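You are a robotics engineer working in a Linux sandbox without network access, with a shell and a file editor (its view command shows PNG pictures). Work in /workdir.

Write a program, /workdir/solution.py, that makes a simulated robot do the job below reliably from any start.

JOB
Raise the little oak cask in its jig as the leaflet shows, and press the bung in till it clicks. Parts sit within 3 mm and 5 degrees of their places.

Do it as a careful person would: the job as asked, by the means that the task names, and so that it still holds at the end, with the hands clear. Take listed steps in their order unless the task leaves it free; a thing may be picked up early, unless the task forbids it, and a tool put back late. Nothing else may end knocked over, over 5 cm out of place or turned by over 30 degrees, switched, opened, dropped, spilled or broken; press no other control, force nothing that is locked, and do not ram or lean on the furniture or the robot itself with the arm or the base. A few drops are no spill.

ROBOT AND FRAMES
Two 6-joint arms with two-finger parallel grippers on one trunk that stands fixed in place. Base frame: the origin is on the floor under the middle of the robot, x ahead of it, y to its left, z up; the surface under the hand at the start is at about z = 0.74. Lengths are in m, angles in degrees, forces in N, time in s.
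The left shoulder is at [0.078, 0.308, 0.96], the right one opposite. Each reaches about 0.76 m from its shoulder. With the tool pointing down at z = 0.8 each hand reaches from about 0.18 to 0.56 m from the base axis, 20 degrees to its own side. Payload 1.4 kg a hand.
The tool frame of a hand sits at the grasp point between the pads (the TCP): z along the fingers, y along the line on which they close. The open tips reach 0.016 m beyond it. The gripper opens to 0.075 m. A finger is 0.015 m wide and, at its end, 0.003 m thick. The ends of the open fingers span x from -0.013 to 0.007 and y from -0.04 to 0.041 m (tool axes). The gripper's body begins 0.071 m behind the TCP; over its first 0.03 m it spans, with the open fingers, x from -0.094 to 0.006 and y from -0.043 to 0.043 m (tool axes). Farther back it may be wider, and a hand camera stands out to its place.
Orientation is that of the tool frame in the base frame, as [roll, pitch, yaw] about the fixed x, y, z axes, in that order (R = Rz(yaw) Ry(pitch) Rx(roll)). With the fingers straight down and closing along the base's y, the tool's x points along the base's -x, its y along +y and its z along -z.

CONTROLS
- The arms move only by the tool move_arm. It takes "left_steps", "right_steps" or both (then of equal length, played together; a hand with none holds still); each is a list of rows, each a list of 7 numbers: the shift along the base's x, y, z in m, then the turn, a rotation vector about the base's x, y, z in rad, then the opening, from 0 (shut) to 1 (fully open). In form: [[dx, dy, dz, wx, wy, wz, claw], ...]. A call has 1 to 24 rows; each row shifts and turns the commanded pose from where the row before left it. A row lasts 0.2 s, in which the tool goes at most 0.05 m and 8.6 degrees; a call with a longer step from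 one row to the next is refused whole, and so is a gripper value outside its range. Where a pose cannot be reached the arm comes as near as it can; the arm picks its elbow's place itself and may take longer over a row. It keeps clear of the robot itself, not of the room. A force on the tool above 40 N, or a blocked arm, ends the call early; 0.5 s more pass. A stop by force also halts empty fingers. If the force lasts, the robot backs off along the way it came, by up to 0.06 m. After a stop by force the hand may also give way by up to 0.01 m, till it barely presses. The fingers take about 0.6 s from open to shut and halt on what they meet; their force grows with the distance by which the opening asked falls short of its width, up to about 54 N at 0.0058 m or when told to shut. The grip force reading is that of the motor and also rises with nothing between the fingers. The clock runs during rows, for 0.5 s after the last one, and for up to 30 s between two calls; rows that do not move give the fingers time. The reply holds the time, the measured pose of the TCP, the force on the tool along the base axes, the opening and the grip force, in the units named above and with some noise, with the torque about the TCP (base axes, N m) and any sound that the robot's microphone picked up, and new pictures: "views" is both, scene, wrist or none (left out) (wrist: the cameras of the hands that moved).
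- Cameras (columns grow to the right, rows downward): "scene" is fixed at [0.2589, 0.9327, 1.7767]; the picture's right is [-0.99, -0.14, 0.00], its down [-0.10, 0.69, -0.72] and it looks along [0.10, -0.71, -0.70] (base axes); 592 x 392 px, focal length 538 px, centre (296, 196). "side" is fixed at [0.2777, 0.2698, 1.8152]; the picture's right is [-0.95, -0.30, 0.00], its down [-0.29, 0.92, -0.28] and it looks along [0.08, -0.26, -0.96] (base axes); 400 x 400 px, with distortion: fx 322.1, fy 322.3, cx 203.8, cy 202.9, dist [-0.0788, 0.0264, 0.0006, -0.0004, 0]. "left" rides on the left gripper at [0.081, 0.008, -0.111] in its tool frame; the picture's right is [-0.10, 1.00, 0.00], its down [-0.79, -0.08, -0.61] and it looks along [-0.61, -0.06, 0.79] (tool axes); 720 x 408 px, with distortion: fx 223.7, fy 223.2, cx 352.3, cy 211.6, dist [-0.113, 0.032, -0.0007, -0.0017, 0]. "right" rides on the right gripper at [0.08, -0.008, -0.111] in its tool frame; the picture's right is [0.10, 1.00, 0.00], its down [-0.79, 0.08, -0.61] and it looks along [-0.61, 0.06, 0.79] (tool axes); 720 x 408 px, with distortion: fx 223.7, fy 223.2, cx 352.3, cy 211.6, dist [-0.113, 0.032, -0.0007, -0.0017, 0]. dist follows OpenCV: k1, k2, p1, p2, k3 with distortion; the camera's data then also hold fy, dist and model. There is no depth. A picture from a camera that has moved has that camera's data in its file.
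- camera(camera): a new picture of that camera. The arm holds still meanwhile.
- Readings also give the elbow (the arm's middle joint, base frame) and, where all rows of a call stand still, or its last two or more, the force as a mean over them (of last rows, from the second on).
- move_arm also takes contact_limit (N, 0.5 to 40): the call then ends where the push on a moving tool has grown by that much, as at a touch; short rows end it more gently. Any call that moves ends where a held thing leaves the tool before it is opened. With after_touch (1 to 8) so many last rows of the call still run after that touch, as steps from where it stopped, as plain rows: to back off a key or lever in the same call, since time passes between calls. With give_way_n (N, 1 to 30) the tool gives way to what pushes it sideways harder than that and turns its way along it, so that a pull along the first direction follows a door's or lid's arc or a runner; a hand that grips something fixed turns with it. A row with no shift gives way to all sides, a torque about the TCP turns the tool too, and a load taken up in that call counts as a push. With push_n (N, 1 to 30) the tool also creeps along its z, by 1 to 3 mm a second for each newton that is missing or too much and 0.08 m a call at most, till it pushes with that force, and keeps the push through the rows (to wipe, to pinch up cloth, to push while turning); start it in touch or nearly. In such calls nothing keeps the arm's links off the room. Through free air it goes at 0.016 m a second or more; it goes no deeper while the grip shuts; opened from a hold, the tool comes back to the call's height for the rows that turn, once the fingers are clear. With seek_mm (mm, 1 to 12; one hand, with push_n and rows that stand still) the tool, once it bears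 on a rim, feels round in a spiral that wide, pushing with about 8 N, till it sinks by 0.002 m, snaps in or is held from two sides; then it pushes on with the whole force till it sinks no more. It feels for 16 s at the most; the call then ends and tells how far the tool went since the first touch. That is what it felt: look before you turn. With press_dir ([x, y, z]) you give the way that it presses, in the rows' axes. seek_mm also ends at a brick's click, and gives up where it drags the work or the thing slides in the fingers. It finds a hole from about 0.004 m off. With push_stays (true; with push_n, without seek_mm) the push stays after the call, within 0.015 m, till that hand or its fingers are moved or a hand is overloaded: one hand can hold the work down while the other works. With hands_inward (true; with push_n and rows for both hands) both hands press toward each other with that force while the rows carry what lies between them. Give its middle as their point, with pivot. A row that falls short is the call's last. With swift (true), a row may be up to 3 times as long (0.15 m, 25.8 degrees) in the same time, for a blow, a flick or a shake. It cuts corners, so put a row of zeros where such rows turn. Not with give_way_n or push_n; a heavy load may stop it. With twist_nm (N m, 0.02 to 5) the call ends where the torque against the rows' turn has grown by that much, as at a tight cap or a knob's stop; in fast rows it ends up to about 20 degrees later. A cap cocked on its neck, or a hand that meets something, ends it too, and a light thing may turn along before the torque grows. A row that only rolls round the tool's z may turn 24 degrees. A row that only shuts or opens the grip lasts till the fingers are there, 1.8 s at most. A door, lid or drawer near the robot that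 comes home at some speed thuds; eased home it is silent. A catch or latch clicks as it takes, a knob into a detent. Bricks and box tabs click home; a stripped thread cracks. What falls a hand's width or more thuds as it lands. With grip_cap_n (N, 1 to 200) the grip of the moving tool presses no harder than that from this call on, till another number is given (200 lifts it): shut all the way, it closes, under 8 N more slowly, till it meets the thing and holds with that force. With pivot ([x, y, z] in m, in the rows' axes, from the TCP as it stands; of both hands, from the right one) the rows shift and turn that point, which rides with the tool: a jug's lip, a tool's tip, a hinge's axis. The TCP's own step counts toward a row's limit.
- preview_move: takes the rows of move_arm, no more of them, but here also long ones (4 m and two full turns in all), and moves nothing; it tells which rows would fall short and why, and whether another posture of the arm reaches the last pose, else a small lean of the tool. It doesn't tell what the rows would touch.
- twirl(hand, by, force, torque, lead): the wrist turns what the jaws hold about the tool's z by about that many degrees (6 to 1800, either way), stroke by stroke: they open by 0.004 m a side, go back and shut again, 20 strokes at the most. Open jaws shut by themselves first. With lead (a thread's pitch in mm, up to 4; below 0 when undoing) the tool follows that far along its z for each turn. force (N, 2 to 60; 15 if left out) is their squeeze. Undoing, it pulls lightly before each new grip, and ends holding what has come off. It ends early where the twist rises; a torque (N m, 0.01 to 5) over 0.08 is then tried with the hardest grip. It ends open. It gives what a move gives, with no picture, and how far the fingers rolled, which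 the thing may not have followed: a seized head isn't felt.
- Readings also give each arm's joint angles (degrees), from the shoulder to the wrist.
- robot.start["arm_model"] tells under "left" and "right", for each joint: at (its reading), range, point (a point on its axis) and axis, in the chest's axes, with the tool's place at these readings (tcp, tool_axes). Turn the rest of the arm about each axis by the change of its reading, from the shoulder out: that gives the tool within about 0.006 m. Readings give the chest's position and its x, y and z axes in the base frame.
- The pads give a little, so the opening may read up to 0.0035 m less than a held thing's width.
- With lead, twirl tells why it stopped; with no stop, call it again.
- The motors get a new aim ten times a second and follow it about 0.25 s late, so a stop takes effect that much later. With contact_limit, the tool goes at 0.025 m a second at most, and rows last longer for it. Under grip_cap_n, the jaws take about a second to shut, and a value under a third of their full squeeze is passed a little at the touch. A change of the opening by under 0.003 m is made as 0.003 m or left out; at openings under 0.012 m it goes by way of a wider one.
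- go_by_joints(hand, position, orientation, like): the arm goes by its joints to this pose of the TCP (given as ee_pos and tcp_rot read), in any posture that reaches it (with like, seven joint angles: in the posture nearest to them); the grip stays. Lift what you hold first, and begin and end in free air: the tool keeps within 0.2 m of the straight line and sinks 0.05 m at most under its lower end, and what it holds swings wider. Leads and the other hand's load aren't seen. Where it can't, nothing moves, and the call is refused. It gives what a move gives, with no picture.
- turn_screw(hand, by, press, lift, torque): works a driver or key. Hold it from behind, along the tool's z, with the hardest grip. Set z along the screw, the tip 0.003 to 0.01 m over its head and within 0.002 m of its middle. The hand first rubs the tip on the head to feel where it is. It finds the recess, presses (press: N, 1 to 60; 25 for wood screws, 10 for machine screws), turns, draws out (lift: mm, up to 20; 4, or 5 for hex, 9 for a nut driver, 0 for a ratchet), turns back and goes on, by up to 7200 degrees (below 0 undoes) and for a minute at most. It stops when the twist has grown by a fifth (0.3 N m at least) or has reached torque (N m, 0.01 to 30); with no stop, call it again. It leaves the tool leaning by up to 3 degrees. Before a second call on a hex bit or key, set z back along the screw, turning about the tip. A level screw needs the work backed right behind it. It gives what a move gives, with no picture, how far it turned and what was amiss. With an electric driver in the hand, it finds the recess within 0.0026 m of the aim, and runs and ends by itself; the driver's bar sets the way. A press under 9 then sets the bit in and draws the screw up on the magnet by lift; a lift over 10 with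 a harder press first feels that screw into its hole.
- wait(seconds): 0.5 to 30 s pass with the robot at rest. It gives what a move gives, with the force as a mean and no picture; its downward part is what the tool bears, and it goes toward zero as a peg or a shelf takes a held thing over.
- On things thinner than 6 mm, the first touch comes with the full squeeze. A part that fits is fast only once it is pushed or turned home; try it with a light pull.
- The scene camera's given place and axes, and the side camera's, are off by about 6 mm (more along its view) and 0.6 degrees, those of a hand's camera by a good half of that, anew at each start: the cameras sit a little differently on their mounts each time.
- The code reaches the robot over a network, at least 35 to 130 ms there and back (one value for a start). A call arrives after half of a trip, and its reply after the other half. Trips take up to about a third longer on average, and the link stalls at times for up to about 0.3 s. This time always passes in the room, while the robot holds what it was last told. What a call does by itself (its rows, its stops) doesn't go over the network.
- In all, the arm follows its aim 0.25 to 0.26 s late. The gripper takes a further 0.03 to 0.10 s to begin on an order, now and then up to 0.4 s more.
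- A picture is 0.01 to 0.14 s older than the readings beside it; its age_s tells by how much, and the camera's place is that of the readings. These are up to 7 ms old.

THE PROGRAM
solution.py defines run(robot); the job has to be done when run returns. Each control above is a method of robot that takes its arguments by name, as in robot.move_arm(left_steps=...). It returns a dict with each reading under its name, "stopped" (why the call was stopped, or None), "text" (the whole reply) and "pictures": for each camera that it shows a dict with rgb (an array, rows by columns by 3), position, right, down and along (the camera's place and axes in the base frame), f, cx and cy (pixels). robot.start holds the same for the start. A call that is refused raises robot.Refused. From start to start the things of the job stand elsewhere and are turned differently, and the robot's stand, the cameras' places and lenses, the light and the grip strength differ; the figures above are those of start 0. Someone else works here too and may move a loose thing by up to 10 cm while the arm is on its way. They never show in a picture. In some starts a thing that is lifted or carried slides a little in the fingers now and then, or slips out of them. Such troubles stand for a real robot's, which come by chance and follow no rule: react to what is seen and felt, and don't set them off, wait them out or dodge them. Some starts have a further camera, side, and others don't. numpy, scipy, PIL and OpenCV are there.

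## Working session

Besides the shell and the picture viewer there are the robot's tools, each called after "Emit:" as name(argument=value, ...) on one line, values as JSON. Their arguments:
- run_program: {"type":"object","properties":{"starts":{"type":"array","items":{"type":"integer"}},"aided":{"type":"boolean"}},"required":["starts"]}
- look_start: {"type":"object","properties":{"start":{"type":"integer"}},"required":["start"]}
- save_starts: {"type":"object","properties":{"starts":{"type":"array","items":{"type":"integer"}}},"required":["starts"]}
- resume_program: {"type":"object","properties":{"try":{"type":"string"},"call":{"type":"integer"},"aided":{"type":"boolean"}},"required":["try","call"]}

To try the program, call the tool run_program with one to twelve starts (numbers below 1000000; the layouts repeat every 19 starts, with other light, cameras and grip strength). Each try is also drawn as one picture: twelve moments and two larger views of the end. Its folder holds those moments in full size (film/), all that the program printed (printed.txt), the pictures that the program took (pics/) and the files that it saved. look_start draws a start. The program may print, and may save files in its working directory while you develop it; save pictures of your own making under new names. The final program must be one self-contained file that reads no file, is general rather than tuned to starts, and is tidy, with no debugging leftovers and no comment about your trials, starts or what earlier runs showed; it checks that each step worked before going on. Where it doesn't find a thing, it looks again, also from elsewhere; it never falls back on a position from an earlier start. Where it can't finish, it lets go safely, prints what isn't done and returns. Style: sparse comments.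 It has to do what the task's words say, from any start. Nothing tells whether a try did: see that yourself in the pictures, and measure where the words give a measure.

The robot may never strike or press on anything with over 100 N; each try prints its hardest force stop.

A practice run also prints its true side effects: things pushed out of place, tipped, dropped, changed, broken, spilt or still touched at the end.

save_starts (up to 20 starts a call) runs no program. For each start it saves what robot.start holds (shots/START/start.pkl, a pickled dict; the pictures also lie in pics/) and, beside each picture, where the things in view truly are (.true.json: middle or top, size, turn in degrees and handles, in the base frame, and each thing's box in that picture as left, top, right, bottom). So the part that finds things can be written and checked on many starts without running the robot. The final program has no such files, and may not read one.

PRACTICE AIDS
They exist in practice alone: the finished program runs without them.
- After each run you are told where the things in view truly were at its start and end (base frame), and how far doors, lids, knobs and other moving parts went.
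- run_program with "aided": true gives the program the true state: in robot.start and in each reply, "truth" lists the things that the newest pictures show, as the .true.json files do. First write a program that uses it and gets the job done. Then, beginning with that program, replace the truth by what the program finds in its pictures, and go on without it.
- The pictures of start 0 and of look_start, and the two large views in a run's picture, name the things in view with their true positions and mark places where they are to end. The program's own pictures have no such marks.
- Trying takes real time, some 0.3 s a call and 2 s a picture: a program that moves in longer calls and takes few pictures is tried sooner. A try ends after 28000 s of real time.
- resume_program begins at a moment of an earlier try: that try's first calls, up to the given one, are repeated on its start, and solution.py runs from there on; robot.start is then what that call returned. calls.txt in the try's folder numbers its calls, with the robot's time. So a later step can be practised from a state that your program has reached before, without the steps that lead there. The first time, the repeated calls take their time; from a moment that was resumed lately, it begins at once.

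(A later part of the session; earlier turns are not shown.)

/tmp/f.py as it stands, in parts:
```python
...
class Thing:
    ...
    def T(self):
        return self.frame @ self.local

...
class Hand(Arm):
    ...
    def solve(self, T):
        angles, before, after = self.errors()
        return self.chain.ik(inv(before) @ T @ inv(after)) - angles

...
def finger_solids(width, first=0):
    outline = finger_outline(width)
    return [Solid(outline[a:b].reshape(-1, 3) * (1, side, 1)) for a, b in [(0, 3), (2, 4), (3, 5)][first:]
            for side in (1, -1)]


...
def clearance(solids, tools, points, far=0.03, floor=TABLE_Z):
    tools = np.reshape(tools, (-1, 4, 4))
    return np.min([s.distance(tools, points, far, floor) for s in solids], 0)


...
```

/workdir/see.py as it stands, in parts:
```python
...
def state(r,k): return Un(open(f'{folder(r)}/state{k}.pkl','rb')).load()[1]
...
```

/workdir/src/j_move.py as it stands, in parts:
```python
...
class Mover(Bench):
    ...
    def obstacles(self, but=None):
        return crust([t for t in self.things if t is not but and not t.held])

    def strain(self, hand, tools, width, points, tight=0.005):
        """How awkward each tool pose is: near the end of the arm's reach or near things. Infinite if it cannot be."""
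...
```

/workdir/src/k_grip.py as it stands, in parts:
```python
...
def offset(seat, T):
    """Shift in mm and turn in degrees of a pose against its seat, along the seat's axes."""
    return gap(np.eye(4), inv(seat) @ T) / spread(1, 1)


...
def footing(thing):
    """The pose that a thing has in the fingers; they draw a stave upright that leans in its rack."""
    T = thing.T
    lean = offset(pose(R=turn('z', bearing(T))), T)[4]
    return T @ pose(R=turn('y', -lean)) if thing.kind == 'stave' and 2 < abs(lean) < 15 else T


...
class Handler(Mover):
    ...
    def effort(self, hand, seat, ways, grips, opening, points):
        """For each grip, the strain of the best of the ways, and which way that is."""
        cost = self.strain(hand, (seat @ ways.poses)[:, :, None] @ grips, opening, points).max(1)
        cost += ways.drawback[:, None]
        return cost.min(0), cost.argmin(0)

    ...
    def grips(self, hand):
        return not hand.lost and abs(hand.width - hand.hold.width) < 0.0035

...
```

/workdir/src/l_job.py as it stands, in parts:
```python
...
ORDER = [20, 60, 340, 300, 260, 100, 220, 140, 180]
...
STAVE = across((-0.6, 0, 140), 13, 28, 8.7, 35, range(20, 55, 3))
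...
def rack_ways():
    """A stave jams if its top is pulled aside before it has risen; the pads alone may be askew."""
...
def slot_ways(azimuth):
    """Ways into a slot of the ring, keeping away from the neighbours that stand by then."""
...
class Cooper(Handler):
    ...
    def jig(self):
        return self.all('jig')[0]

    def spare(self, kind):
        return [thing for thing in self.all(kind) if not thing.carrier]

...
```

```bash
cd /workdir; sed -n 271,520p src/l_job.py; cat src/z_run.py; cat src/e_kit.py
```

```text
        self.convey(hand, groove() @ way[1])
        spin = wrap(2 * bearing(inv(self.jig.T) @ floor[1].T)) / 2
        sidestep = away * np.clip(0.8 + 0.5 * away * spin, 0.4, 2.5)
        for stair in (21, [0.7, 1, 2.5], 3), (13, [1, 1.3, 2.5], 1), (6, [1.2, 1, 3], 1):
            self.lower(hand, lambda up: groove() @ in_ring(0, sidestep * (up > 10), up - 5) @ way[0], [stair], near)
            if any(self.slumps(a) for a in beside):
                raise Setback('a neighbour has been pushed in')
        note('floor', offset(seat(), groove())[:2], *[offset(self.jig.T, t.T)[:3] for t in floor], sidestep)
        miss = offset(seat(), thing.T)
        if miss[2] > 13 or norm(miss[:2]) > 5:
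            raise Setback('the stave does not go into the groove')
        self.let_go(hand, azimuth, groove(), STAVE_PLAY, 0.022, near)

    def slumps(self, azimuth):
        return self.ring[azimuth].seen > 0.5 and offset(self.seat(azimuth), self.ring[azimuth].T)[4] < -4

    def plumb(self, azimuth, least_seen=0):
        """Makes sure that a stave stands. One that leans into the cask is drawn back, one that hangs high pressed down."""
        stave = self.ring[azimuth]
        for tries in range(4):
            if not tries and stave.seen >= least_seen and not self.slumps(azimuth) and abs(offset(self.seat(azimuth), stave.T)[2]) < 2.5:
                return
            self.examine(stave, azimuth)
            miss = offset(self.seat(azimuth), stave.T)
            if stave.seen < 0.4:
                break
            if self.slumps(azimuth):
                hand = self.touch(lambda: apply(stave.T, (-0.018, 0, 0.126)), range(-90, 91, 15), [stave])
                free = clearance(finger_solids(0), hand.T, apply(stave.T, stave.mesh.dots))[0]
                hand.through(pose(polar(free - 0.13 * np.radians(miss[4]) + 0.002, azimuth)) @ hand.T, step=0.004)
            elif miss[2] > 2.5:
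                hand = self.touch(lambda: apply(stave.T, (0, 0, STAVE_HEIGHT)), range(-90, 91, 15), [stave])
                hand.through(raised(hand.T, -0.012 - miss[2] * MM))
            else:
                stave.seat(stave.T, STAVE_PLAY, self.jig)
                return
            hand.rise(0.04)
        raise Failed('a stave does not stand in its place')

    def girth(self, height, radius):
        """Points on the outside of the staves at that height, in the jig's frame."""
        arc = np.array([polar(radius, a) + (0, 0, height) for a in (-13, 13)]) * MM - (RING, 0, 0)
        return np.vstack([apply(inv(self.jig.T) @ self.ring[a].T, arc) for a in sorted(self.ring)]) * (1, 1, 0)

    def crown(self, height=140, radius=51):
        """Level pose on the staves' tops, in the middle of the smallest circle round them at that height, and its radius."""
        middles = box(np.arange(-4, 4.1, 0.1), np.arange(-4, 4.1, 0.1), [0]) * MM
        radii = cdist(middles, self.girth(height, radius)) / MM
        best = np.exp((radii - radius) / 0.7).sum(1).argmin()
        return self.jig.T @ pose(middles[best] + (0, 0, STAVE_HEIGHT)), radii[best].max()

    def leans(self, tag):
        note('leans', tag, norm(self.girth(140, 51), axis=1).reshape(-1, 2).mean(1) / MM - 51, offset(self.jig.T, self.crown()[0])[:2],
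             self.crown()[1], self.crown(124, 53.4)[1], np.array([self.ring[a].seen for a in sorted(self.ring)]))

    def hoop(self, name):
        """Slips a hoop over the staves' tops, its far side first, and lets it fall onto its ledge."""
        def goal(stair):
            out, up, tilt = stair
            return self.crown()[0] @ yaw @ pose((out * MM, 0, up * MM)) @ about((55, 0, 0), turn('y', -tilt))

        staves = list(self.ring.values())
        hand, yaw = self.carry(name, 137 - SEATS[name], 165 - SEATS[name])
        for _ in range(2):
            self.watch(hand, *staves)
        self.leans('before')
        if name == 'chest hoop':
            self.lower(hand, goal, [((0, 5, 0), [1, 1, 2.5], 2), ((0, -5, 0), [1, 1, 1.5], 2)], staves)
            self.leans('around')
            for _ in range(5):
                if self.crown(124, 53.4)[1] < 55.8:
                    break
                points = self.girth(140, 51).reshape(-1, 2, 3).mean(1)
                worst = points[norm(points, axis=1).argmax()]
                aside = self.jig.T @ pose(-worst / norm(worst) * 0.0055 + (0, 0, STAVE_HEIGHT - 0.005)) @ yaw
                self.lower(hand, lambda _: aside, [(0, [1, 1, 1.5], 1)], staves)
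                self.leans('pushed')
            self.lower(hand, goal, [((0.8, -6, 0), [0.8, 0.8, 1.5], 2)], staves)
        else:
            self.lower(hand, goal, [((-1.5, 9, 3), [0.8, 0.7, 2], 2), ((-1.5, 2.5, 3), [0.8, 0.6, 1.3], 2),
                                    ((1.5, 2, 3), [0.8, 0.6, 1.3], 2), ((0.8, -4, 1.5), [0.8, 0.8, 1.5], 2),
                                    ((0.3, -7, 0.5), [1, 1, 1.5], 1)], staves)
        self.leans('last')
        self.let_go(hand, name, self.seat(name) @ yaw, FLAT_PLAY, 0.03, staves)

    def examine(self, thing, name):
        """Looks at a part from farther off, and finds out how it lies if it is not in its seat."""
        seat = self.seat(name)
        hand = min(self.left, self.right, key=lambda h: norm((h.T - seat)[:3, 3]) + bool(h.held))
        if norm((hand.mate.T - seat)[:2, 3]) < 0.2:
            self.park(hand.mate)
        at = seat[:3, 3] + (0, 0, 0.09 if name in ORDER else 0.02)
        self.view(hand, at, 0.17, 45)
        picture = self.watch(hand, thing, *self.ring.values())
        if thing.seen < 0.65 and name in RIMS:
            room = RIMS[name][2] / 2
            thing.put(seat @ pose((0, 0, room * MM), thing.local[:3, :3]), spread([1.5, 1.5, 0.7 * room], [4, 4, 0]), self.jig)
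            self.update(hand, picture, [thing], rough=True)
        note('examined', name, thing.seen, thing.shown, offset(seat, thing.T)[:3], slant(seat, thing.T))

    def bed(self, name):
        """Makes sure that a part sits. One that hangs askew is pressed at its highest point, stroking outwards."""
        def spot():
            return thing.T[:3, 3] + thing.T[:3, 2] * height * MM + out * radius * MM

        thing, (radius, height, _) = self.fitted[name], RIMS[name]
        if thing.seen > 0.75 and self.sits(name):
            return
        for _ in range(4):
            self.examine(thing, name)
            if self.sits(name):
                thing.seat(thing.T, FLAT_PLAY, self.jig)
                return
            out = np.array([0, 0, 1]) - thing.T[:3, 2] * thing.T[2, 2]
            out /= norm(out)
            side = np.degrees(np.arctan2(out[1], out[0]))
            hand = self.touch(spot, side + np.array([-120, -90, -60, 60, 90, 120]), [thing])
            hand.through(raised(hand.T, -0.01), pose(polar(0.004 * ('hoop' in name), side)) @ raised(hand.T, -0.018))
            hand.rise(0.045)
        raise Failed(f'the {name} does not sit in its place')

    def close(self, name):
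        """Lays the head in the cask's mouth."""
        hand, yaw = self.carry(name, 2, 32)
        self.lower(hand, lambda up: self.crown()[0] @ raised(yaw, (up - 8) * MM),
                   [(13, [1, 1, 2.5], 2), (4, [1, 1, 2], 1)], [*self.ring.values(), self.fitted['top hoop']])
        self.let_go(hand, name, self.crown()[0] @ raised(yaw, -0.008), FLAT_PLAY, 0.03)

    def press(self, hand, posture, forces):
        """Presses the held bung down harder and harder till it clicks, and eases off again."""
        with suppress(Halted):
            for force in forces:
                if not hand.clicked():
                    hand.bear(posture, apply(hand.held.T, (0, 0, 0.022)), force)
                    note('press', force, hand.reply[hand.name + '_ft_force'], hand.T[:3, 3] * 1000, hand.motor, hand.heard)
        with suppress(Halted):
            hand.bear(posture, apply(hand.held.T, (0, 0, 0.022)), 0)

    def stop(self, name):
        """Feels the bung into its hole and presses it home, holding it upright all the while."""
        def above(up):
            return self.seat(name) @ yaw @ pose((across_mm * MM, along_mm * MM, up * MM))

        def height():
            if hand.clicked():
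                return 0
            self.watch(hand, head)
            self.make_sure(hand)
            note('bung', offset(above(0), bung.T), bung.seen, head.seen, offset(self.seat('head'), head.T)[:3])
            return offset(above(0), bung.T)[2]

        head = self.fitted['head']
        hand, yaw = self.carry(name, 6, 32)
        bung, hand.heard = hand.held, ''
        for across_mm, along_mm in (0, 0), (0, 1.8), (0, -1.8), (1.8, 0), (-1.8, 0), (0, 3.5), (0, -3.5):
            self.lower(hand, above, [(22, [2, 2, 3], 1), (16, [1, 1, 2], 2)], [head])
            posture = hand.motor
            self.press(hand, posture, (2, 4, 6, 8))
            for grip in (35, 45, 54) if height() < 10 else ():
                with suppress(Halted):
                    hand.fingers(0, grip_cap_n=grip)
                self.press(hand, posture, range(6, 27, 2))
                up = height()
                if up < 1:
                    self.let_go(hand, name, self.seat(name) @ yaw, FLAT_PLAY, 0.03, [head])
                    return
                hand.through(above(up) @ inv(bung.local))
                posture = hand.motor
            hand.fingers(0, grip_cap_n=hand.hold.force)
            hand.through(above(22) @ inv(bung.local))
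        raise Setback('the bung does not go in')

    def landed(self, thing, name):
        """Whether a part that has slipped out above its seat has fallen into it."""
        seat = self.seat(name)
        if thing.kind in FALLEN or norm((thing.T - seat)[:2, 3]) > 0.025:
            return False
        if name not in ORDER:
            seat = seat @ pose((0, 0, 0.006 * (name == 'bung')), turn('z', bearing(inv(seat) @ thing.T)))
        thing.seat(seat, STAVE_PLAY if name in ORDER else FLAT_PLAY, self.jig)
        self.examine(thing, name)
        if thing.seen > 0.5 and name == 'bung':
            thing.put(thing.T, spread(1, 3), follows=thing.motion())
        elif thing.seen > 0.5:
            self.fitted[name] = thing
        return thing.seen > 0.5

    def recover(self, name):
        """After a setback, lifts what a hand still holds, finds again what it has lost, and stands that up."""
        for hand in self.left, self.right:
            thing = hand.held
            if thing and self.holds(hand):
                hand.rise(0.03)
            elif thing:
                self.release(hand, spread(5, 5))
                note('dropped', thing.kind, thing.T[:3, 3] * 1000, thing.home[:3, 3] * 1000)
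                hand.rise(0.04)
                near = thing.T[:3, 3] - (0.05 * (thing.kind == 'stave'), 0, 0)
                if not self.landed(thing, name):
                    thing.put(thing.home, spread([3, 3, 0.2], [2, 3, 4]))
                    self.seek(hand, thing, near)
        if self.lost and self.missing([self.lost]):
            self.survey([self.lost])
        for thing in self.things:
            if thing.kind in FALLEN:
                self.stand_up(thing)

    def attempt(self, step, name):
        for tries in range(10):
            try:
                if tries:
                    self.recover(name)
                if name not in self.fitted or step is Cooper.confirm:
                    step(self, name)
                return
            except (Halted, Setback) as trouble:
                note('setback', str(trouble))
                print(f'Setback with the {label(name)}: {trouble}.')
        raise Failed('too many setbacks')

    def confirm(self, name):
        if name in ORDER:
            self.plumb(name, 0.6)
        else:
            self.bed(name)

    def fit(self, step, name):
        self.attempt(step, name)
        self.attempt(Cooper.confirm, name)

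    def withdraw(self):
        """Puts back whatever is still held, and takes the hands clear."""
        for hand in self.left, self.right:
            with suppress(Failed, Halted, Setback):
                if hand.held and self.grips(hand):
                    self.set_down(hand, Ways([[raised(hand.held.home, up * MM) for up in (2, 25, 55)]]))
            if hand.held:
                self.release(hand, spread(5, 5))
            with suppress(Halted):
                if hand.T[2, 3] < 0.96:
                    hand.rise(0.03)
            with suppress(Halted):
                self.park(hand)

    def take_stock(self, _):
        self.survey([kind for kind in KIT if kind != 'bung'], thorough=True)


STEPS = ([(Cooper.lay, name) for name in STAIRS] + [(Cooper.stand, azimuth) for azimuth in ORDER] +
         [(Cooper.hoop, 'chest hoop'), (Cooper.hoop, 'top hoop'), (Cooper.close, 'head'), (Cooper.stop, 'bung')])
def run(robot):
    job, left = Cooper(robot), list(STEPS)
    try:
        job.attempt(Cooper.take_stock, 'kit')
        while left:
            job.fit(*left[0])
            del left[0]
        print('The cask is raised, and the bung is home.')
    except Exception as trouble:
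        print(f'Stopped: {trouble}. Not done: {", ".join(label(name) for _, name in left)}.')
    job.withdraw()
JIG_HEIGHT, STAVE_HEIGHT, RING, PITCH, RACK_FLOOR = np.array([16, 140, 47, 56, 8]) * MM


def round_thing(profile, stuff, n=48):
    return lathe(np.array(profile) * MM, stuff, n)


def prism(outline, ys, stuff):
    return loft([[(x * MM, y * MM, z * MM) for x, z in outline] for y in ys], stuff)


def jig_mesh():
    post = [(73, 0), (73, 46), (64, 46), (60.4, 40), (60.4, 36), (58, 36), (58, 12), (55.4, 6), (55.4, 0)]
    posts = [moved(prism(post, (-6, 6), GREEN), pose(R=turn('z', a))) for a in range(45, 360, 90)]
    plate = [(0.1, -4), (15.5, -4), (16.4, 0), (78, 0), (78, -15.8), (0.1, -15.8)]
    return Mesh(round_thing(plate, GREEN, 64), *posts)


def rack_piece(count):
    half = count * 28 + 3.4
    channel = [(-18.8, 0), (18.8, 0), (18.8, 49.3), (8.4, 49.3), (8.4, 8), (-8.4, 8), (-8.4, 49.3), (-18.8, 49.3)]
    return prism(channel, np.linspace(-half, half, 2 * count), GREEN)


def rack_slots(count):
    return [pose((0.0013, (k - (count - 1) / 2) * PITCH, RACK_FLOOR), turn('z', 180)) for k in range(count)]


def stave_piece():
    """The origin is the middle of the foot; x points out of the cask."""
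    half = [(0, 51, 2), (8, 51, 0), (15.8, 51, 0), (15.85, 53.4, 0), (33, 55.8, 0), (50, 56.2, 0), (50.05, 58.4, 0)]
    levels = half + [(70, 59.7, 0)] + [(140 - z, outer, inset) for z, outer, inset in half[::-1]]
    rings = []
    for z, outer, inset in levels:
        arcs = [(r, a * (19.9 - np.degrees(inset / r))) for r, way in ((outer, 1), (42.7, -1))
                for a in way * np.linspace(-1, 1, 5)]
        rings.append([polar(r * MM, a) + (-RING, 0, z * MM) for r, a in arcs])
    return loft(rings, [OAK] * 5 + [CHAR] * 4 + [OAK])


def hoop_mesh(radius, height, stuff):
    return Mesh(round_thing([(radius - 1.7, 0), (radius, 0), (radius, height), (radius - 1.7, height)], stuff))


def finger_outline(width):
    # Rows: height, back edge, front edge, inner face, outer face.
    levels = np.array([(16, -3.8, 7, 0.1, 2.7), (4, -13.8, 7.2, 0, 4.5), (-15, -30, 7.6, 0.8, 8.3),
                       (-35, -47.4, 8, 1.7, 16.4), (-57, -86, 8.4, 2.6, 24.9)]) * MM
    return np.array([[(a, i, z), (b, i, z), (b, o, z), (a, o, z)] for z, a, b, i, o in levels]) + (0, width / 2, 0)


def hand_mesh(width):
    finger = finger_outline(width) - (0.0014, 0, 0.0023)
    body = [[(x, y * (0.032 + max(width / 2, 0.025)), z) for x, y in [(-0.094, -1), (0.013, -1), (0.013, 1), (-0.094, 1)]]
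            for z in (-0.13, -0.052)]
    return Mesh(loft(finger, FINGER), loft(finger * (1, -1, 1), FINGER), loft(body, HIDDEN))


MESH = {
    'jig': jig_mesh(),
    'stave': Mesh(stave_piece(), creases=False),
    'long rack': Mesh(rack_piece(5)),
    'short rack': Mesh(rack_piece(4)),
    'small hoop': hoop_mesh(54, 16, BLACK),
    'large hoop': hoop_mesh(59, 14, STEEL),
    'bottom': Mesh(round_thing([(0.1, 0), (14, 0), (14, 8.5), (42, 8.5), (42, 18), (39.3, 20.7), (0.1, 20.7)], OAK),
                   prism([(-7.8, 20.7), (7.8, 20.7), (7.8, 34), (-7.8, 34)], (-31.6, 31.6), OAK)),
    'head': Mesh(round_thing([(11.6, 0), (39.3, 0), (42, 2.7), (42, 8), (52.5, 8), (52.5, 13.6), (51.2, 15.1),
                              (19.7, 15.1), (19.7, 29), (11.6, 29)], OAK)),
    'bung': Mesh(round_thing([(0.1, 0), (8.55, 0), (10.3, 4.7), (10.3, 14.1), (13.6, 14.1), (13.6, 26), (11.3, 28),
                              (0.1, 28)], RED, 24), creases=False),
}
# How a part may lie when it has fallen over: its kind, and its pose on the table with its top towards y.
FALLEN = {'stave on its back': ('stave', pose((0, -0.07, 0.0127), turn('yz', (90, 90)))),
          'stave on its face': ('stave', pose((0, -0.07, 0.0069), turn('zyz', (180, 90, 90)))),
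          'bung on its side': ('bung', pose((0, -0.02, 0.0136), turn('yz', (90, 90))))}
MESH.update({form: Mesh((apply(T, MESH[kind].V), MESH[kind].F, MESH[kind].stuff), creases=False)
             for form, (kind, T) in FALLEN.items()})
SLOTS = {'long rack': rack_slots(5), 'short rack': rack_slots(4)}
STOCKED = Mesh(rack_piece(4), *[moved(stave_piece(), T) for T in rack_slots(4)])
```

```bash
cd /workdir; for r in runs/028_* runs/029_* runs/030_* runs/031_*; do echo "$r jam=$(grep -c ' jam ' $r/notes.txt) $(grep 'plan.* stave ' $r/notes.txt | head -3 | awk '{$1="";$2="";print}' | sed 's/stave//;s/  */ /g' | tr '\n' '|')"; done; grep -h " jam " runs/028_*/notes.txt runs/029_*/notes.txt runs/030_*/notes.txt | head -30
```

```text
runs/028_start10 jam=0  4.19 left [514.9 306.9] lean 44 [0. 1.8 0. ]| 2.927 left [514.5 251. ] lean 32 [0. 1.8 0. ]| 1.923 right [ 509.5 -368. ] lean 44 [ 0. -1.2 0. ]|
runs/028_start11 jam=0  4.648 left [516.7 312.6] lean 44 [0. 1.8 0. ]| 3.282 left [517.1 256.9] lean 32 [0. 1.8 0. ]| 2.415 right [ 515.5 -361.2] lean 44 [ 0. -1.2 0. ]|
runs/028_start12 jam=0  2.787 left [502.5 317.1] lean 44 [ 0. -1.2 0. ]| 1.924 left [503.1 261. ] lean 35 [0. 1.8 0. ]| 1.352 right [ 503.2 -358.5] lean 41 [0. 1.5 0. ]|
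runs/028_start13 jam=0  3.708 left [510.7 317.9] lean 44 [0. 1.8 0. ]| 2.666 left [510.8 261.9] lean 35 [0. 1.8 0. ]| 2.072 right [ 511.9 -356.6] lean 44 [ 0. -1.2 0. ]|
runs/028_start14 jam=0  3.206 left [507.1 315.4] lean 44 [0. 1.8 0. ]| 2.111 left [507.5 259. ] lean 35 [0. 1.8 0. ]| 1.43 right [ 506.1 -360.1] lean 41 [0. 1.5 0. ]|
runs/028_start17 jam=0 
runs/028_start18 jam=0  2.917 left [501.5 320.7] lean 44 [ 0. -1.2 0. ]| 1.998 left [502.5 264.7] lean 35 [0. 1.8 0. ]| 1.322 right [ 505. -353.5] lean 41 [0. 1.5 0. ]|
runs/028_start3 jam=0  3.276 left [507.1 315.2] lean 44 [0. 1.8 0. ]| 3.342 left [506.7 315.3] lean 44 [0. 1.8 0. ]| 2.283 left [506.5 258.3] lean 32 [0. 1.8 0. ]|
runs/028_start7 jam=0  4.209 left [512.7 313.2] lean 44 [0. 1.8 0. ]| 2.653 right [512.1 89.4] lean 53 [ 0. -1.5 0. ]| 1.974 right [ 509.8 -362.3] lean 41 [0. 1.5 0. ]|
runs/028_start8 jam=2  3.581 left [509.5 310.2] lean 44 [0. 1.8 0. ]| 2.455 right [508.2 86.3] lean 53 [ 0. -1.5 0. ]| 1.819 right [ 505.6 -364.7] lean 41 [0. 1.5 0. ]|
runs/029_start19 jam=0  4.766 left [509.2 322.2] lean 44 [0. 1.8 0. ]| 2.833 right [512.3 98.4] lean 53 [ 0. -1.2 0. ]| 2.062 right [ 516.5 -352.9] lean 41 [0. 1.5 0. ]|
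runs/029_start20 jam=0  2.915 left [503.9 315.6] lean 44 [ 0. -1.2 0. ]| 1.959 left [504.5 259.4] lean 35 [0. 1.8 0. ]| 1.341 right [ 506.2 -359.6] lean 41 [0. 1.5 0. ]|
runs/029_start21 jam=0  3.204 left [504.7 319.4] lean 44 [0. 1.8 0. ]| 2.109 right [506.1 95.2] lean 53 [ 0. -1.5 0. ]| 1.607 right [ 507.1 -355.9] lean 41 [ 0. -1.5 0. ]|
runs/029_start23 jam=0  3.978 left [511.1 315.6] lean 44 [0. 1.8 0. ]| 2.776 right [511.1 91.6] lean 53 [ 0. -1.5 0. ]| 2.084 right [ 511. -359.5] lean 41 [ 0. -1.2 0. ]|
runs/029_start24 jam=0  4.17 left [509.5 312.2] lean 44 [0. 1.8 0. ]| 2.349 right [509.7 88.4] lean 53 [ 0. -1.5 0. ]| 1.839 right [ 507.7 -362.8] lean 41 [ 0. -1.5 0. ]|
runs/029_start25 jam=0  3.65 left [509.6 312. ] lean 44 [0. 1.8 0. ]| 2.399 right [508.3 87.8] lean 53 [ 0. -1.5 0. ]| 1.786 right [ 505.5 -362.7] lean 41 [0. 1.5 0. ]|
runs/029_start26 jam=0  4.188 left [513.6 313.3] lean 44 [0. 1.8 0. ]| 2.674 right [512.9 89.5] lean 53 [ 0. -1.5 0. ]| 2.011 right [ 510.5 -362.3] lean 41 [ 0. -1.2 0. ]|
runs/029_start28 jam=1  6.232 left [514. 315.4] lean 44 [0. 4.8 0. ]| 3.21 right [515.2 91.1] lean 53 [ 0. -1.5 0. ]| 2.742 right [ 513.8 -361.3] lean 41 [ 0. -1.5 0. ]|
runs/029_start34 jam=0  2.92 left [508.3 313.8] lean 44 [ 0. -1.2 0. ]| 2.237 left [509.2 257.5] lean 32 [ 0. -1.2 0. ]| 1.809 right [ 507.5 -361.1] lean 44 [ 0. -1.2 0. ]|
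runs/029_start35 jam=0  3.2 left [507.3 313.6] lean 44 [0. 1.8 0. ]| 2.132 left [508. 257.3] lean 35 [0. 1.8 0. ]| 1.511 right [ 507.6 -361.3] lean 44 [ 0. -1.2 0. ]|
runs/029_start36 jam=0  2.785 left [502.9 315.7] lean 44 [ 0. -1.2 0. ]| 1.899 left [503.7 259.4] lean 35 [0. 1.8 0. ]| 1.339 right [ 505.6 -359.5] lean 41 [0. 1.5 0. ]|
runs/029_start37 jam=0  2.851 left [501.2 320.2] lean 44 [ 0. -1.2 0. ]| 1.961 left [502.3 264.2] lean 35 [0. 1.8 0. ]| 1.285 right [ 505.4 -353.8] lean 41 [0. 1.5 0. ]|
runs/030_start22 jam=0  3.298 left [508.2 314.2] lean 44 [0. 1.8 0. ]| 2.222 left [508.5 258.1] lean 32 [0. 1.8 0. ]| 1.372 right [ 506.2 -360.8] lean 41 [ 0. -1.5 0. ]|
runs/030_start27 jam=0  3.54 left [509.3 309.8] lean 44 [0. 1.8 0. ]| 2.438 right [508.4 86.2] lean 53 [ 0. -1.5 0. ]| 1.784 right [ 505.5 -364.5] lean 41 [0. 1.5 0. ]|
runs/030_start29 jam=0  4.164 left [514.3 306.5] lean 44 [0. 1.8 0. ]| 2.967 left [513.8 250.5] lean 32 [0. 1.8 0. ]| 2.009 right [ 508.8 -367.9] lean 41 [ 0. -1.2 0. ]|
runs/030_start30 jam=0  4.471 left [517.7 311.6] lean 44 [0. 1.8 0. ]| 3.271 left [518.6 255.2] lean 32 [0. 1.8 0. ]| 2.332 right [ 514.2 -363.4] lean 44 [ 0. -1.2 0. ]|
runs/030_start31 jam=0  2.639 left [503.2 315.7] lean 44 [ 0. -1.2 0. ]| 1.841 left [503.1 260. ] lean 35 [0. 1.8 0. ]|
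runs/030_start32 jam=0  3.698 left [510.8 316.8] lean 44 [0. 1.8 0. ]| 2.642 left [510.7 261.2] lean 35 [0. 1.8 0. ]| 2.034 right [ 511.3 -356.6] lean 44 [ 0. -1.2 0. ]|
runs/030_start33 jam=0  3.063 left [507.7 313.9] lean 44 [0. 1.8 0. ]| 2.069 left [508. 258.] lean 35 [0. 1.8 0. ]| 1.404 right [ 505.8 -359.9] lean 41 [ 0. -1.2 0. ]|
runs/030_start36 jam=0  2.769 left [503.2 315.3] lean 44 [ 0. -1.2 0. ]| 1.896 left [504. 258.8] lean 35 [0. 1.8 0. ]| 1.323 right [ 505.1 -359.9] lean 41 [0. 1.5 0. ]|
runs/030_start45 jam=0  4.173 left [514.2 311.8] lean 44 [0. 1.8 0. ]| 2.649 right [512.9 87.9] lean 53 [ 0. -1.5 0. ]| 1.969 right [ 509. -363.8] lean 41 [0. 1.5 0. ]|
runs/030_start48 jam=0  4.086 left [514.3 306.4] lean 44 [0. 1.8 0. ]| 2.859 left [513.8 250.6] lean 32 [0. 1.8 0. ]| 1.847 right [ 509.1 -367.4] lean 44 [ 0. -1.2 0. ]|
runs/030_start49 jam=0  4.553 left [517.7 312.2] lean 44 [0. 1.8 0. ]| 3.266 left [518.2 256.4] lean 32 [0. 1.8 0. ]| 2.392 right [ 515.3 -362.3] lean 44 [ 0. -1.2 0. ]|
runs/030_start55 jam=0  2.74 left [502.6 315.8] lean 44 [ 0. -1.2 0. ]| 1.864 left [503.6 259.1] lean 35 [0. 1.8 0. ]| 1.324 right [ 505.2 -359.1] lean 41 [0. 1.5 0. ]|
runs/031_start1 jam=0  2.956 left [505.8 314.2] lean 44 [ 0. -1.2 0. ]|
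runs/031_start2 jam=0  3.158 left [503.7 320.8] lean 44 [0. 1.8 0. ]|
runs/031_start4 jam=0  4.08 left [510.7 317.2] lean 44 [0. 1.8 0. ]|
runs/031_start5 jam=7  4.231 left [509. 311.] lean 44 [0. 1.8 0. ]| 1.056 left on its back [364.5 234.9] lean 10 [0. 0. 0.]| 7.589 left [515.3 255.1] lean 41 [0. 4.8 0. ]|
runs/031_start6 jam=15  3.606 left [509.5 312.6] lean 44 [0. 1.8 0. ]| 1.075 left on its back [357.5 355.3] lean 10 [ 0. 0. 180.]| 0.6881 left on its back [380.1 220.1] lean 10 [ 0. 0. 180.]|
runs/031_start9 jam=30  6.392 left [513.4 315.8] lean 44 [0. 4.8 0. ]| 6.396 left [516.8 315.4] lean 44 [0. 4.8 0. ]| 6.516 left [518.3 314.9] lean 44 [0. 4.8 0. ]|
632 jam False [  4.3  -0.3 -17.8   0.1  -0.    0.7]
732 jam False [  1.1   0.3 -17.6  -0.1  -0.1  -1.5]
144 jam True [ 14.6   0.8 -19.9   0.2  -3.3   0.2]
```

```bash
cd /workdir; cat see.py; cat exp/devrun.py exp/inject.py; cat go.sh final.py mk.py
```

```text
# see.py run calls [focus kind[:dz] | -] [f] [cols] [nodraw]
from zv import *
class Un(pickle.Unpickler):
    robot=None
    def find_class(s,m,n): return globals()[n] if n in globals() and m.split('.')[0] not in('numpy','builtins','scipy') else super().find_class(m,n)
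    def persistent_load(s,k): return None if k in('robot','reply') else MESH[k]
def folder(r): return glob.glob(f'runs/{r}*')[0]
def state(r,k): return Un(open(f'{folder(r)}/state{k}.pkl','rb')).load()[1]
def shots(r):
    S,L,N=pickle.load(open(folder(r)+'/log.pkl','rb'));return {s[0]:s for s in S if len(s[5])>1},L,N
def picture(r,n,h,S=None):
    fs=sorted(glob.glob(f'{folder(r)}/pics/*_{h}.png'),key=lambda f:int(os.path.basename(f).split('_')[0]))[1:];ns=[k for k in S if S[k][1]==h];return pic(fs[len(fs)-len(ns)+ns.index(n)])
def true(L,n,base=0):
    t=L[n-1-base][1].get('truth') or [];return t['things'] if isinstance(t,dict) else t
MID={'stave':(.004,0,.07),'bung':(0,0,.014),'head':(0,0,.0145),'bottom':(0,0,.017),'small hoop':(0,0,.008),'large hoop':(0,0,.007)}
def error(L,s,t):
    c=apply(t[1],MID[t[0]]);m=[x for x in true(L,s[0]) if t[0] in x['name']]
    if not m: return np.full(3,np.nan),None
    x=min(m,key=lambda x:norm(c-x['centre']));return (c-x['centre'])*1000,x
def bodies(s):
    th=[]
    for k,T,*_ in s[5]: th.append(Still(MESH[k],T));th[-1].kind=k
    f=Still(hand_mesh(s[4]),s[3]);f.kind='fingers';return th+[f]
def rounded(v):
    v=np.array(v,float)[...,:6];return np.concatenate([v[...,:3].round(4),np.radians(np.degrees(v[...,3:]).round(2))],-1)
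if __name__=='__main__':
    a=sys.argv+[None]*5;r=a[1];S,L,N=shots(r);ims=[];cols=int(a[5] or 3)
    for n in eval('['+a[2]+']'):
        n=max(k for k in S if k<=n);s=S[n];p=picture(r,n,s[1],S);th=bodies(s)
        if a[3] in(None,'-'):
            sc=Scene(Lens(p),s[2],[(t.mesh,t.T) for t in th])
            for i,t in enumerate(th): t.points=sc.outline(i)
            im=overlay(p,th[:-1],1.0)
        else:
            k,_,d=a[3].partition(':');T=s[3] if k=='tool' else next(t[1] for t in s[5] if t[4]) if k=='held' else min((t[1] for t in s[5] if t[0].startswith(k)),key=lambda T:norm((T-s[3])[:3,3]))
            d=eval(d or '0');im=zoomed(p,s[2],th,apply(T,np.array(d if np.ndim(d) else (0,0,d))*MM),float(a[4] or 700),draw=not a[6])
        cv2.putText(im,str(n),(4,16),0,.6,(0,255,0),2);ims.append(im)
    grid(ims,cols)
import pickle,time,sys,types,traceback,os
np.set_printoptions(precision=1,suppress=True,linewidth=250)
LOG=[];NOTE=[];SHOTS=[];BASE=[0]
RESUME=None;UNTIL=99
def note(*a):
    NOTE.append((BASE[0]+len(LOG),)+a);open('notes.txt','a').write(' '.join([str(BASE[0]+len(LOG))]+['%.4g'%v if isinstance(v,float) else str(v) for v in a])+'\n')
def logged(robot):
    def wrap_(f):
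        def g(**k):
            r=f(**k);LOG.append((k,{a:b for a,b in r.items() if a not in('pictures','text') }));return r
        return g
    robot.move_arm=wrap_(robot.move_arm)
_update=Bench.update
def update(self,hand,picture,things,rough=False):
    _update(self,hand,picture,things,rough)
    SHOTS.append((BASE[0]+len(LOG),hand.name,hand.camera(),hand.tool(),hand.width,[(t.kind,t.T,t.seen,t.shown,t.held) for t in self.things+[t for t in things if t not in self.things]]))
Bench.update=update
_tap=Arm.tap;TAPS=[]
def tap(self,change):
    q,m=self.q,self.motor;_tap(self,change);TAPS.append((BASE[0]+len(LOG),self.name,q,change,self.q-q,self.motor-m))
Arm.tap=tap
_regain=Bench.regain
def regain(self,hand,picture,thing,sigma):
    _regain(self,hand,picture,thing,sigma)
    SHOTS.append((BASE[0]+len(LOG),hand.name,hand.camera(),hand.tool(),hand.width,[(t.kind,t.T,t.seen,t.shown,t.held) for t in self.things]))
Bench.regain=regain
class Un(pickle.Unpickler):
    def find_class(s,m,n): return globals()[n] if n in globals() and m.split('.')[0] not in('numpy','builtins','scipy') else super().find_class(m,n)
    def persistent_load(s,k): return s.robot if k=='robot' else s.robot.start if k=='reply' else MESH[k]
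def save(job,robot,name):
    if not hasattr(sys.modules.get(__name__),'Cooper'): sys.modules[__name__]=types.SimpleNamespace(**globals())
    class P(pickle.Pickler):
        def persistent_id(s,o):
            if o is robot: return 'robot'
            if o is job.left.reply or o is job.right.reply: return 'reply'
            if isinstance(o,Mesh): return next((k for k,m in MESH.items() if m is o),None)
    P(open(name,'wb')).dump((BASE[0]+len(LOG),job))
def run(robot):
    logged(robot);first=0
    if RESUME:
        u=Un(open(f'/workdir/runs/{RESUME[0]}/state{RESUME[1]}.pkl','rb'));u.robot=robot;BASE[0],job=u.load();first=RESUME[1]
    else: job=Cooper(robot)
    try:
        for k,(f,a) in enumerate([(job.attempt,(Cooper.take_stock,'kit'))]+[(job.fit,s) for s in STEPS]):
            if first<=k<UNTIL:
                save(job,robot,f'state{k}.pkl');note('STEP',k,a[1:2],round(time.process_time()));f(*a)
            elif k==UNTIL: save(job,robot,f'state{k}.pkl');note('STEP',k)
    except Exception as e:
        save(job,robot,'state99.pkl');note('FAIL',repr(e),[(f.name,f.lineno) for f in traceback.extract_tb(e.__traceback__)][1:]);print(k,repr(e))
    finally:
        if UNTIL==99: job.withdraw()
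        pickle.dump((SHOTS,LOG,NOTE),open('log.pkl','wb'));pickle.dump(TAPS,open('taps.pkl','wb'))
# practice only: lets go of a part on the way, to try the recovery
DROPS={};RNG=[None]
_bring=Cooper.bring;_follow=Arm.follow;ARMED=[None]
def bring(self,hand,seat,ways):
    if RNG[0] is None: RNG[0]=np.random.default_rng(int(abs(self.left.robot.start['left_ee_pos'][0])*1e4))
    key=len(self.fitted)
    if hand.held.kind in DROP_KINDS and key not in DROPS: DROPS[key]=1;ARMED[0]=hand
    try: return _bring(self,hand,seat,ways)
    finally: ARMED[0]=None
def follow(self,path,rest=3,**o):
    if ARMED[0] is self:
        ARMED[0]=None;P=np.array([self.tool(q)[:3,3] for q in path]);ok=np.flatnonzero(norm(P[:,:2]-(.54,-.05),axis=1)>.14)
        if len(ok)>2:
            k=RNG[0].integers(2,ok[-1]+1);_follow(self,path[:k+1],0);self.fingers(self.hold.opening);self.lost=True;note('inject',self.held.T[:3,3]*1000)
            raise Halted('injected drop')
    return _follow(self,path,rest,**o)
Cooper.bring=bring;Arm.follow=follow
DROP_KINDS=('stave',)
#!/bin/bash
# go.sh [UNTIL] [run step]
python3 mk.py abcdefghijklmnopq exp/devrun.py
[ -n "$1" ] && sed -i "s/UNTIL=99/UNTIL=$1/" solution.py
[ -n "$2" ] && sed -i "s/RESUME=None/RESUME=('$2',$3)/" solution.py && grep "STEP $3\b" runs/$2/notes.txt
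python3 -c "import ast;ast.parse(open('solution.py').read())"
# builds the final solution.py: no notes
import ast,glob,sys
src='\n\n'.join(open(f).read() for f in sorted(glob.glob('src/*.py')))
lines=src.split('\n');drop=set()
def dev(n):
    return isinstance(n,ast.Expr) and isinstance(n.value,ast.Call) and ast.unparse(n.value.func) in('note','self.leans') or isinstance(n,ast.FunctionDef) and n.name=='leans'
for node in ast.walk(ast.parse(src)):
    for field in('body','orelse'):
        b=getattr(node,field,None)
        if isinstance(b,list):
            for n in b:
                if dev(n): drop|=set(range(n.lineno-1,n.end_lineno+isinstance(n,ast.FunctionDef)))
            if b and all(map(dev,b)) and not dev(node):
                assert field=='orelse',b[0].lineno
                drop.add(b[0].lineno-2)
out='\n'.join(l for i,l in enumerate(lines) if i not in drop)
ast.parse(out);assert 'note(' not in out
open(sys.argv[1] if sys.argv[1:] else 'solution.py','w').write(out)
print(len(out.split('\n')),'lines; longest',max(map(len,out.split('\n'))))
import sys,glob
# mk.py letters extra files...
fs=[f for f in sorted(glob.glob('src/*.py')) if f[4] in sys.argv[1]]+sys.argv[2:]
open('solution.py','w').write('\n\n'.join(open(f).read() for f in fs))
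```

```bash
cd /workdir; export OMP_NUM_THREADS=1; cat zv.py | head -20; cat > t36.py <<'EOF'
from see import *
np.set_printoptions(precision=2,suppress=True,linewidth=250)
r=sys.argv[1];job=state(r,int(sys.argv[2]));az=ORDER[int(sys.argv[2])-4]
seat=job.seat(az);ways=slot_ways(az);rw=rack_ways()
print(offset(np.eye(4),job.jig.T))
for hand in job.left,job.right:
    placing=job.effort(hand,seat,ways,STAVE.grips,STAVE.opening,job.obstacles())[0]+STAVE.drawback
    print(hand.name,placing)
    ok=np.flatnonzero(np.isfinite(placing))
    for t in job.spare('stave'):
        for g in ok:
            tools=(footing(t)@rw.poses)@STAVE.grips[g]
            c=job.strain(hand,tools,STAVE.opening,job.obstacles(t)).max(1)
            if np.isfinite(c).any():
                print(' ',t.T[:2,3]*1000,g,'%.2f'%placing[g],c+rw.drawback, hand.solve(tools)[[0,1,4,5,6],:,2].round(0).tolist())
EOF
python3 t36.py 031_start9 4
```

```text
from calib import *
def zoomed(p,cam,th,at,f=1000,size=(480,400),draw=True):
    pc=Picture(p);L=pc.lens;z=apply(inv(cam),at);z/=norm(z);x=np.cross(z,cam[2,:3]);x/=norm(x);R=np.c_[x,np.cross(z,x),z]
    g=np.mgrid[:size[1],:size[0]];X=np.stack([(g[1]-size[0]/2)/f,(g[0]-size[1]/2)/f,g[0]*0+1],-1)@R.T
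    m=L.pixels(X).astype('f4');im=cv2.remap(p['rgb'],m[...,0],m[...,1],cv2.INTER_LANCZOS4)[...,::-1].astype('f4');im=(255*(im/np.percentile(im,99.5)).clip(0,1)**.8).astype('u1')
    sc=Scene(L,cam,[(t.mesh,t.T) for t in th])
    for i,t in enumerate(th):
        if not draw or getattr(t,'kind','')=='fingers': continue
        o=sc.outline(i)
        if len(o['X']):
            d,s=pc.edges(o,2);P=apply(inv(cam)@t.T,o['X'])@R;uv=P[:,:2]/P[:,2:]*f+np.array(size)/2
            for u,ok in zip(uv,(s>.3)&(abs(d)<1.3)):
                if abs(u).max()<2000: cv2.circle(im,tuple(np.round(u*8).astype(int)),9,(255,0,0) if ok else (0,0,255),-1,16,3)
    return im
if __name__=='__main__':
  ims=[]
  for s,h,k in [(3,'right',17),(14,'right',19),(9,'left',21),(1,'left',17),(2,'right',19),(12,'right',17)]:
    st,LOG,NOTE=logs(f'009_start{s}');C=pickle.load(open(f'cal_{s}.pkl','rb'));n=[n for n in NOTE if n[0]=='shot' and n[1]==h][k];p=LOG[n[2]][2]['pictures'][h];cam=C[h][2][k]['T']
    th=[t for t in loose(Filter(),truth(s)) if t.kind=='large hoop'];t=min(th,key=lambda t:norm(t.T[:3,3]-cam[:3,3]));ims.append(zoomed(p,cam,[t],t.T[:3,3]))
  grid(ims,3)
[544.09 -50.18 756.    -0.     0.     0.08]
left [ inf  inf  inf  inf  inf  inf  inf  inf  inf  inf  inf  inf  inf  inf  inf  inf  inf  inf  inf 2.3  1.78 1.5  1.17 1.19]
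  [513.41 315.78] 19 2.30 [ inf  inf  inf 2.62  inf  inf 1.34 1.96] [[39.0, 34.0, 21.0], [49.0, 45.0, 38.0], [41.0, 46.0, 57.0], [50.0, 54.0, 63.0], [57.0, 61.0, 69.0]]
  [513.41 315.78] 20 1.78 [ inf  inf  inf  inf  inf  inf 1.65 2.07] [[38.0, 32.0, 15.0], [47.0, 44.0, 37.0], [39.0, 44.0, 56.0], [49.0, 52.0, 62.0], [56.0, 59.0, 68.0]]
  [513.41 315.78] 21 1.50 [ inf  inf  inf  inf  inf  inf 2.3  2.52] [[36.0, 30.0, nan], [46.0, 42.0, 35.0], [38.0, 43.0, 54.0], [47.0, 51.0, 61.0], [55.0, 58.0, 66.0]]
right [inf inf inf inf inf inf inf inf inf inf inf inf inf inf inf inf inf inf inf inf inf inf inf inf]
```

```bash
cd /workdir; export OMP_NUM_THREADS=1; cat >> t36.py <<'EOF'
hand=job.left;t=min(job.spare('stave'),key=lambda t:-t.T[1,3])
print(hand.chain.range.T)
for g in (19,20,21):
  for w in (0,1,4,5,6):
    tools=(footing(t)@rw.poses[w])@STAVE.grips[g];q=hand.solve(tools)
    print(g,w,q.round(0).tolist(),clearance(finger_solids(STAVE.opening),tools,job.obstacles(t),.005)*1000,clearance(hand.body,tools,job.obstacles(t),.02)*1000)
EOF
python3 t36.py 031_start9 4 | tail -17
```

```text
[[-148.  -88.    2.  -88.    2. -118.]
 [ 173.  118.  175.   88.  178.  118.]]
19 0 [[9.0, 59.0, 39.0, 96.0, 132.0, 101.0], [9.0, 59.0, 34.0, 100.0, 133.0, 101.0], [9.0, 62.0, 21.0, 110.0, 133.0, 101.0]] [5. 5. 5.] [20. 20. 20.]
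19 1 [[9.0, 54.0, 49.0, 89.0, 133.0, 101.0], [9.0, 53.0, 45.0, 93.0, 133.0, 101.0], [9.0, 53.0, 38.0, 99.0, 133.0, 101.0]] [5. 5. 5.] [20. 20. 20.]
19 4 [[9.0, 58.0, 41.0, 95.0, 133.0, 101.0], [9.0, 53.0, 46.0, 93.0, 133.0, 101.0], [9.0, 43.0, 57.0, 88.0, 133.0, 102.0]] [5. 5. 5.] [20. 20. 20.]
19 5 [[9.0, 53.0, 50.0, 88.0, 133.0, 101.0], [9.0, 48.0, 54.0, 87.0, 133.0, 101.0], [9.0, 39.0, 63.0, 83.0, 134.0, 102.0]] [5. 5. 5.] [20. 20. 20.]
19 6 [[9.0, 49.0, 57.0, 82.0, 133.0, 101.0], [9.0, 45.0, 61.0, 81.0, 134.0, 101.0], [10.0, 36.0, 69.0, 77.0, 134.0, 102.0]] [5. 5. 5.] [20. 20. 20.]
20 0 [[9.0, 60.0, 38.0, 98.0, 135.0, 102.0], [9.0, 61.0, 32.0, 102.0, 135.0, 102.0], [10.0, 65.0, 15.0, 114.0, 135.0, 103.0]] [5. 5. 5.] [14.06 20.   20.  ]
20 1 [[10.0, 55.0, 47.0, 90.0, 136.0, 103.0], [10.0, 54.0, 44.0, 94.0, 136.0, 103.0], [10.0, 54.0, 37.0, 101.0, 136.0, 103.0]] [5. 5. 5.] [13.95 20.   20.  ]
20 4 [[9.0, 60.0, 39.0, 97.0, 135.0, 102.0], [10.0, 54.0, 44.0, 95.0, 136.0, 103.0], [10.0, 44.0, 56.0, 90.0, 136.0, 104.0]] [5. 5. 5.] [14.02 20.   20.  ]
20 5 [[10.0, 55.0, 49.0, 89.0, 136.0, 103.0], [10.0, 50.0, 52.0, 89.0, 136.0, 103.0], [10.0, 40.0, 62.0, 84.0, 137.0, 104.0]] [5. 5. 5.] [14. 20. 20.]
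20 6 [[10.0, 50.0, 56.0, 83.0, 136.0, 103.0], [10.0, 46.0, 59.0, 83.0, 137.0, 103.0], [11.0, 37.0, 68.0, 79.0, 137.0, 104.0]] [5. 5. 5.] [13.99 20.   20.  ]
21 0 [[10.0, 62.0, 36.0, 100.0, 138.0, 104.0], [10.0, 62.0, 30.0, 104.0, 138.0, 104.0], [10.0, nan, nan, nan, 138.0, 105.0]] [5. 5. 5.] [ 9.44 20.   20.  ]
21 1 [[10.0, 57.0, 46.0, 92.0, 138.0, 105.0], [11.0, 56.0, 42.0, 96.0, 139.0, 105.0], [11.0, 56.0, 35.0, 103.0, 139.0, 105.0]] [5. 5. 5.] [ 9.33 20.   20.  ]
21 4 [[10.0, 61.0, 38.0, 98.0, 138.0, 104.0], [11.0, 56.0, 43.0, 97.0, 138.0, 105.0], [11.0, 45.0, 54.0, 92.0, 139.0, 106.0]] [5. 5. 5.] [ 9.39 20.   20.  ]
21 5 [[11.0, 56.0, 47.0, 91.0, 139.0, 105.0], [11.0, 51.0, 51.0, 90.0, 139.0, 105.0], [11.0, 42.0, 61.0, 86.0, 140.0, 106.0]] [5. 5. 5.] [ 9.28 20.   20.  ]
21 6 [[11.0, 52.0, 55.0, 85.0, 139.0, 105.0], [11.0, 47.0, 58.0, 85.0, 139.0, 105.0], [11.0, 38.0, 66.0, 81.0, 140.0, 106.0]] [5. 5. 5.] [ 9.03 20.   20.  ]
```

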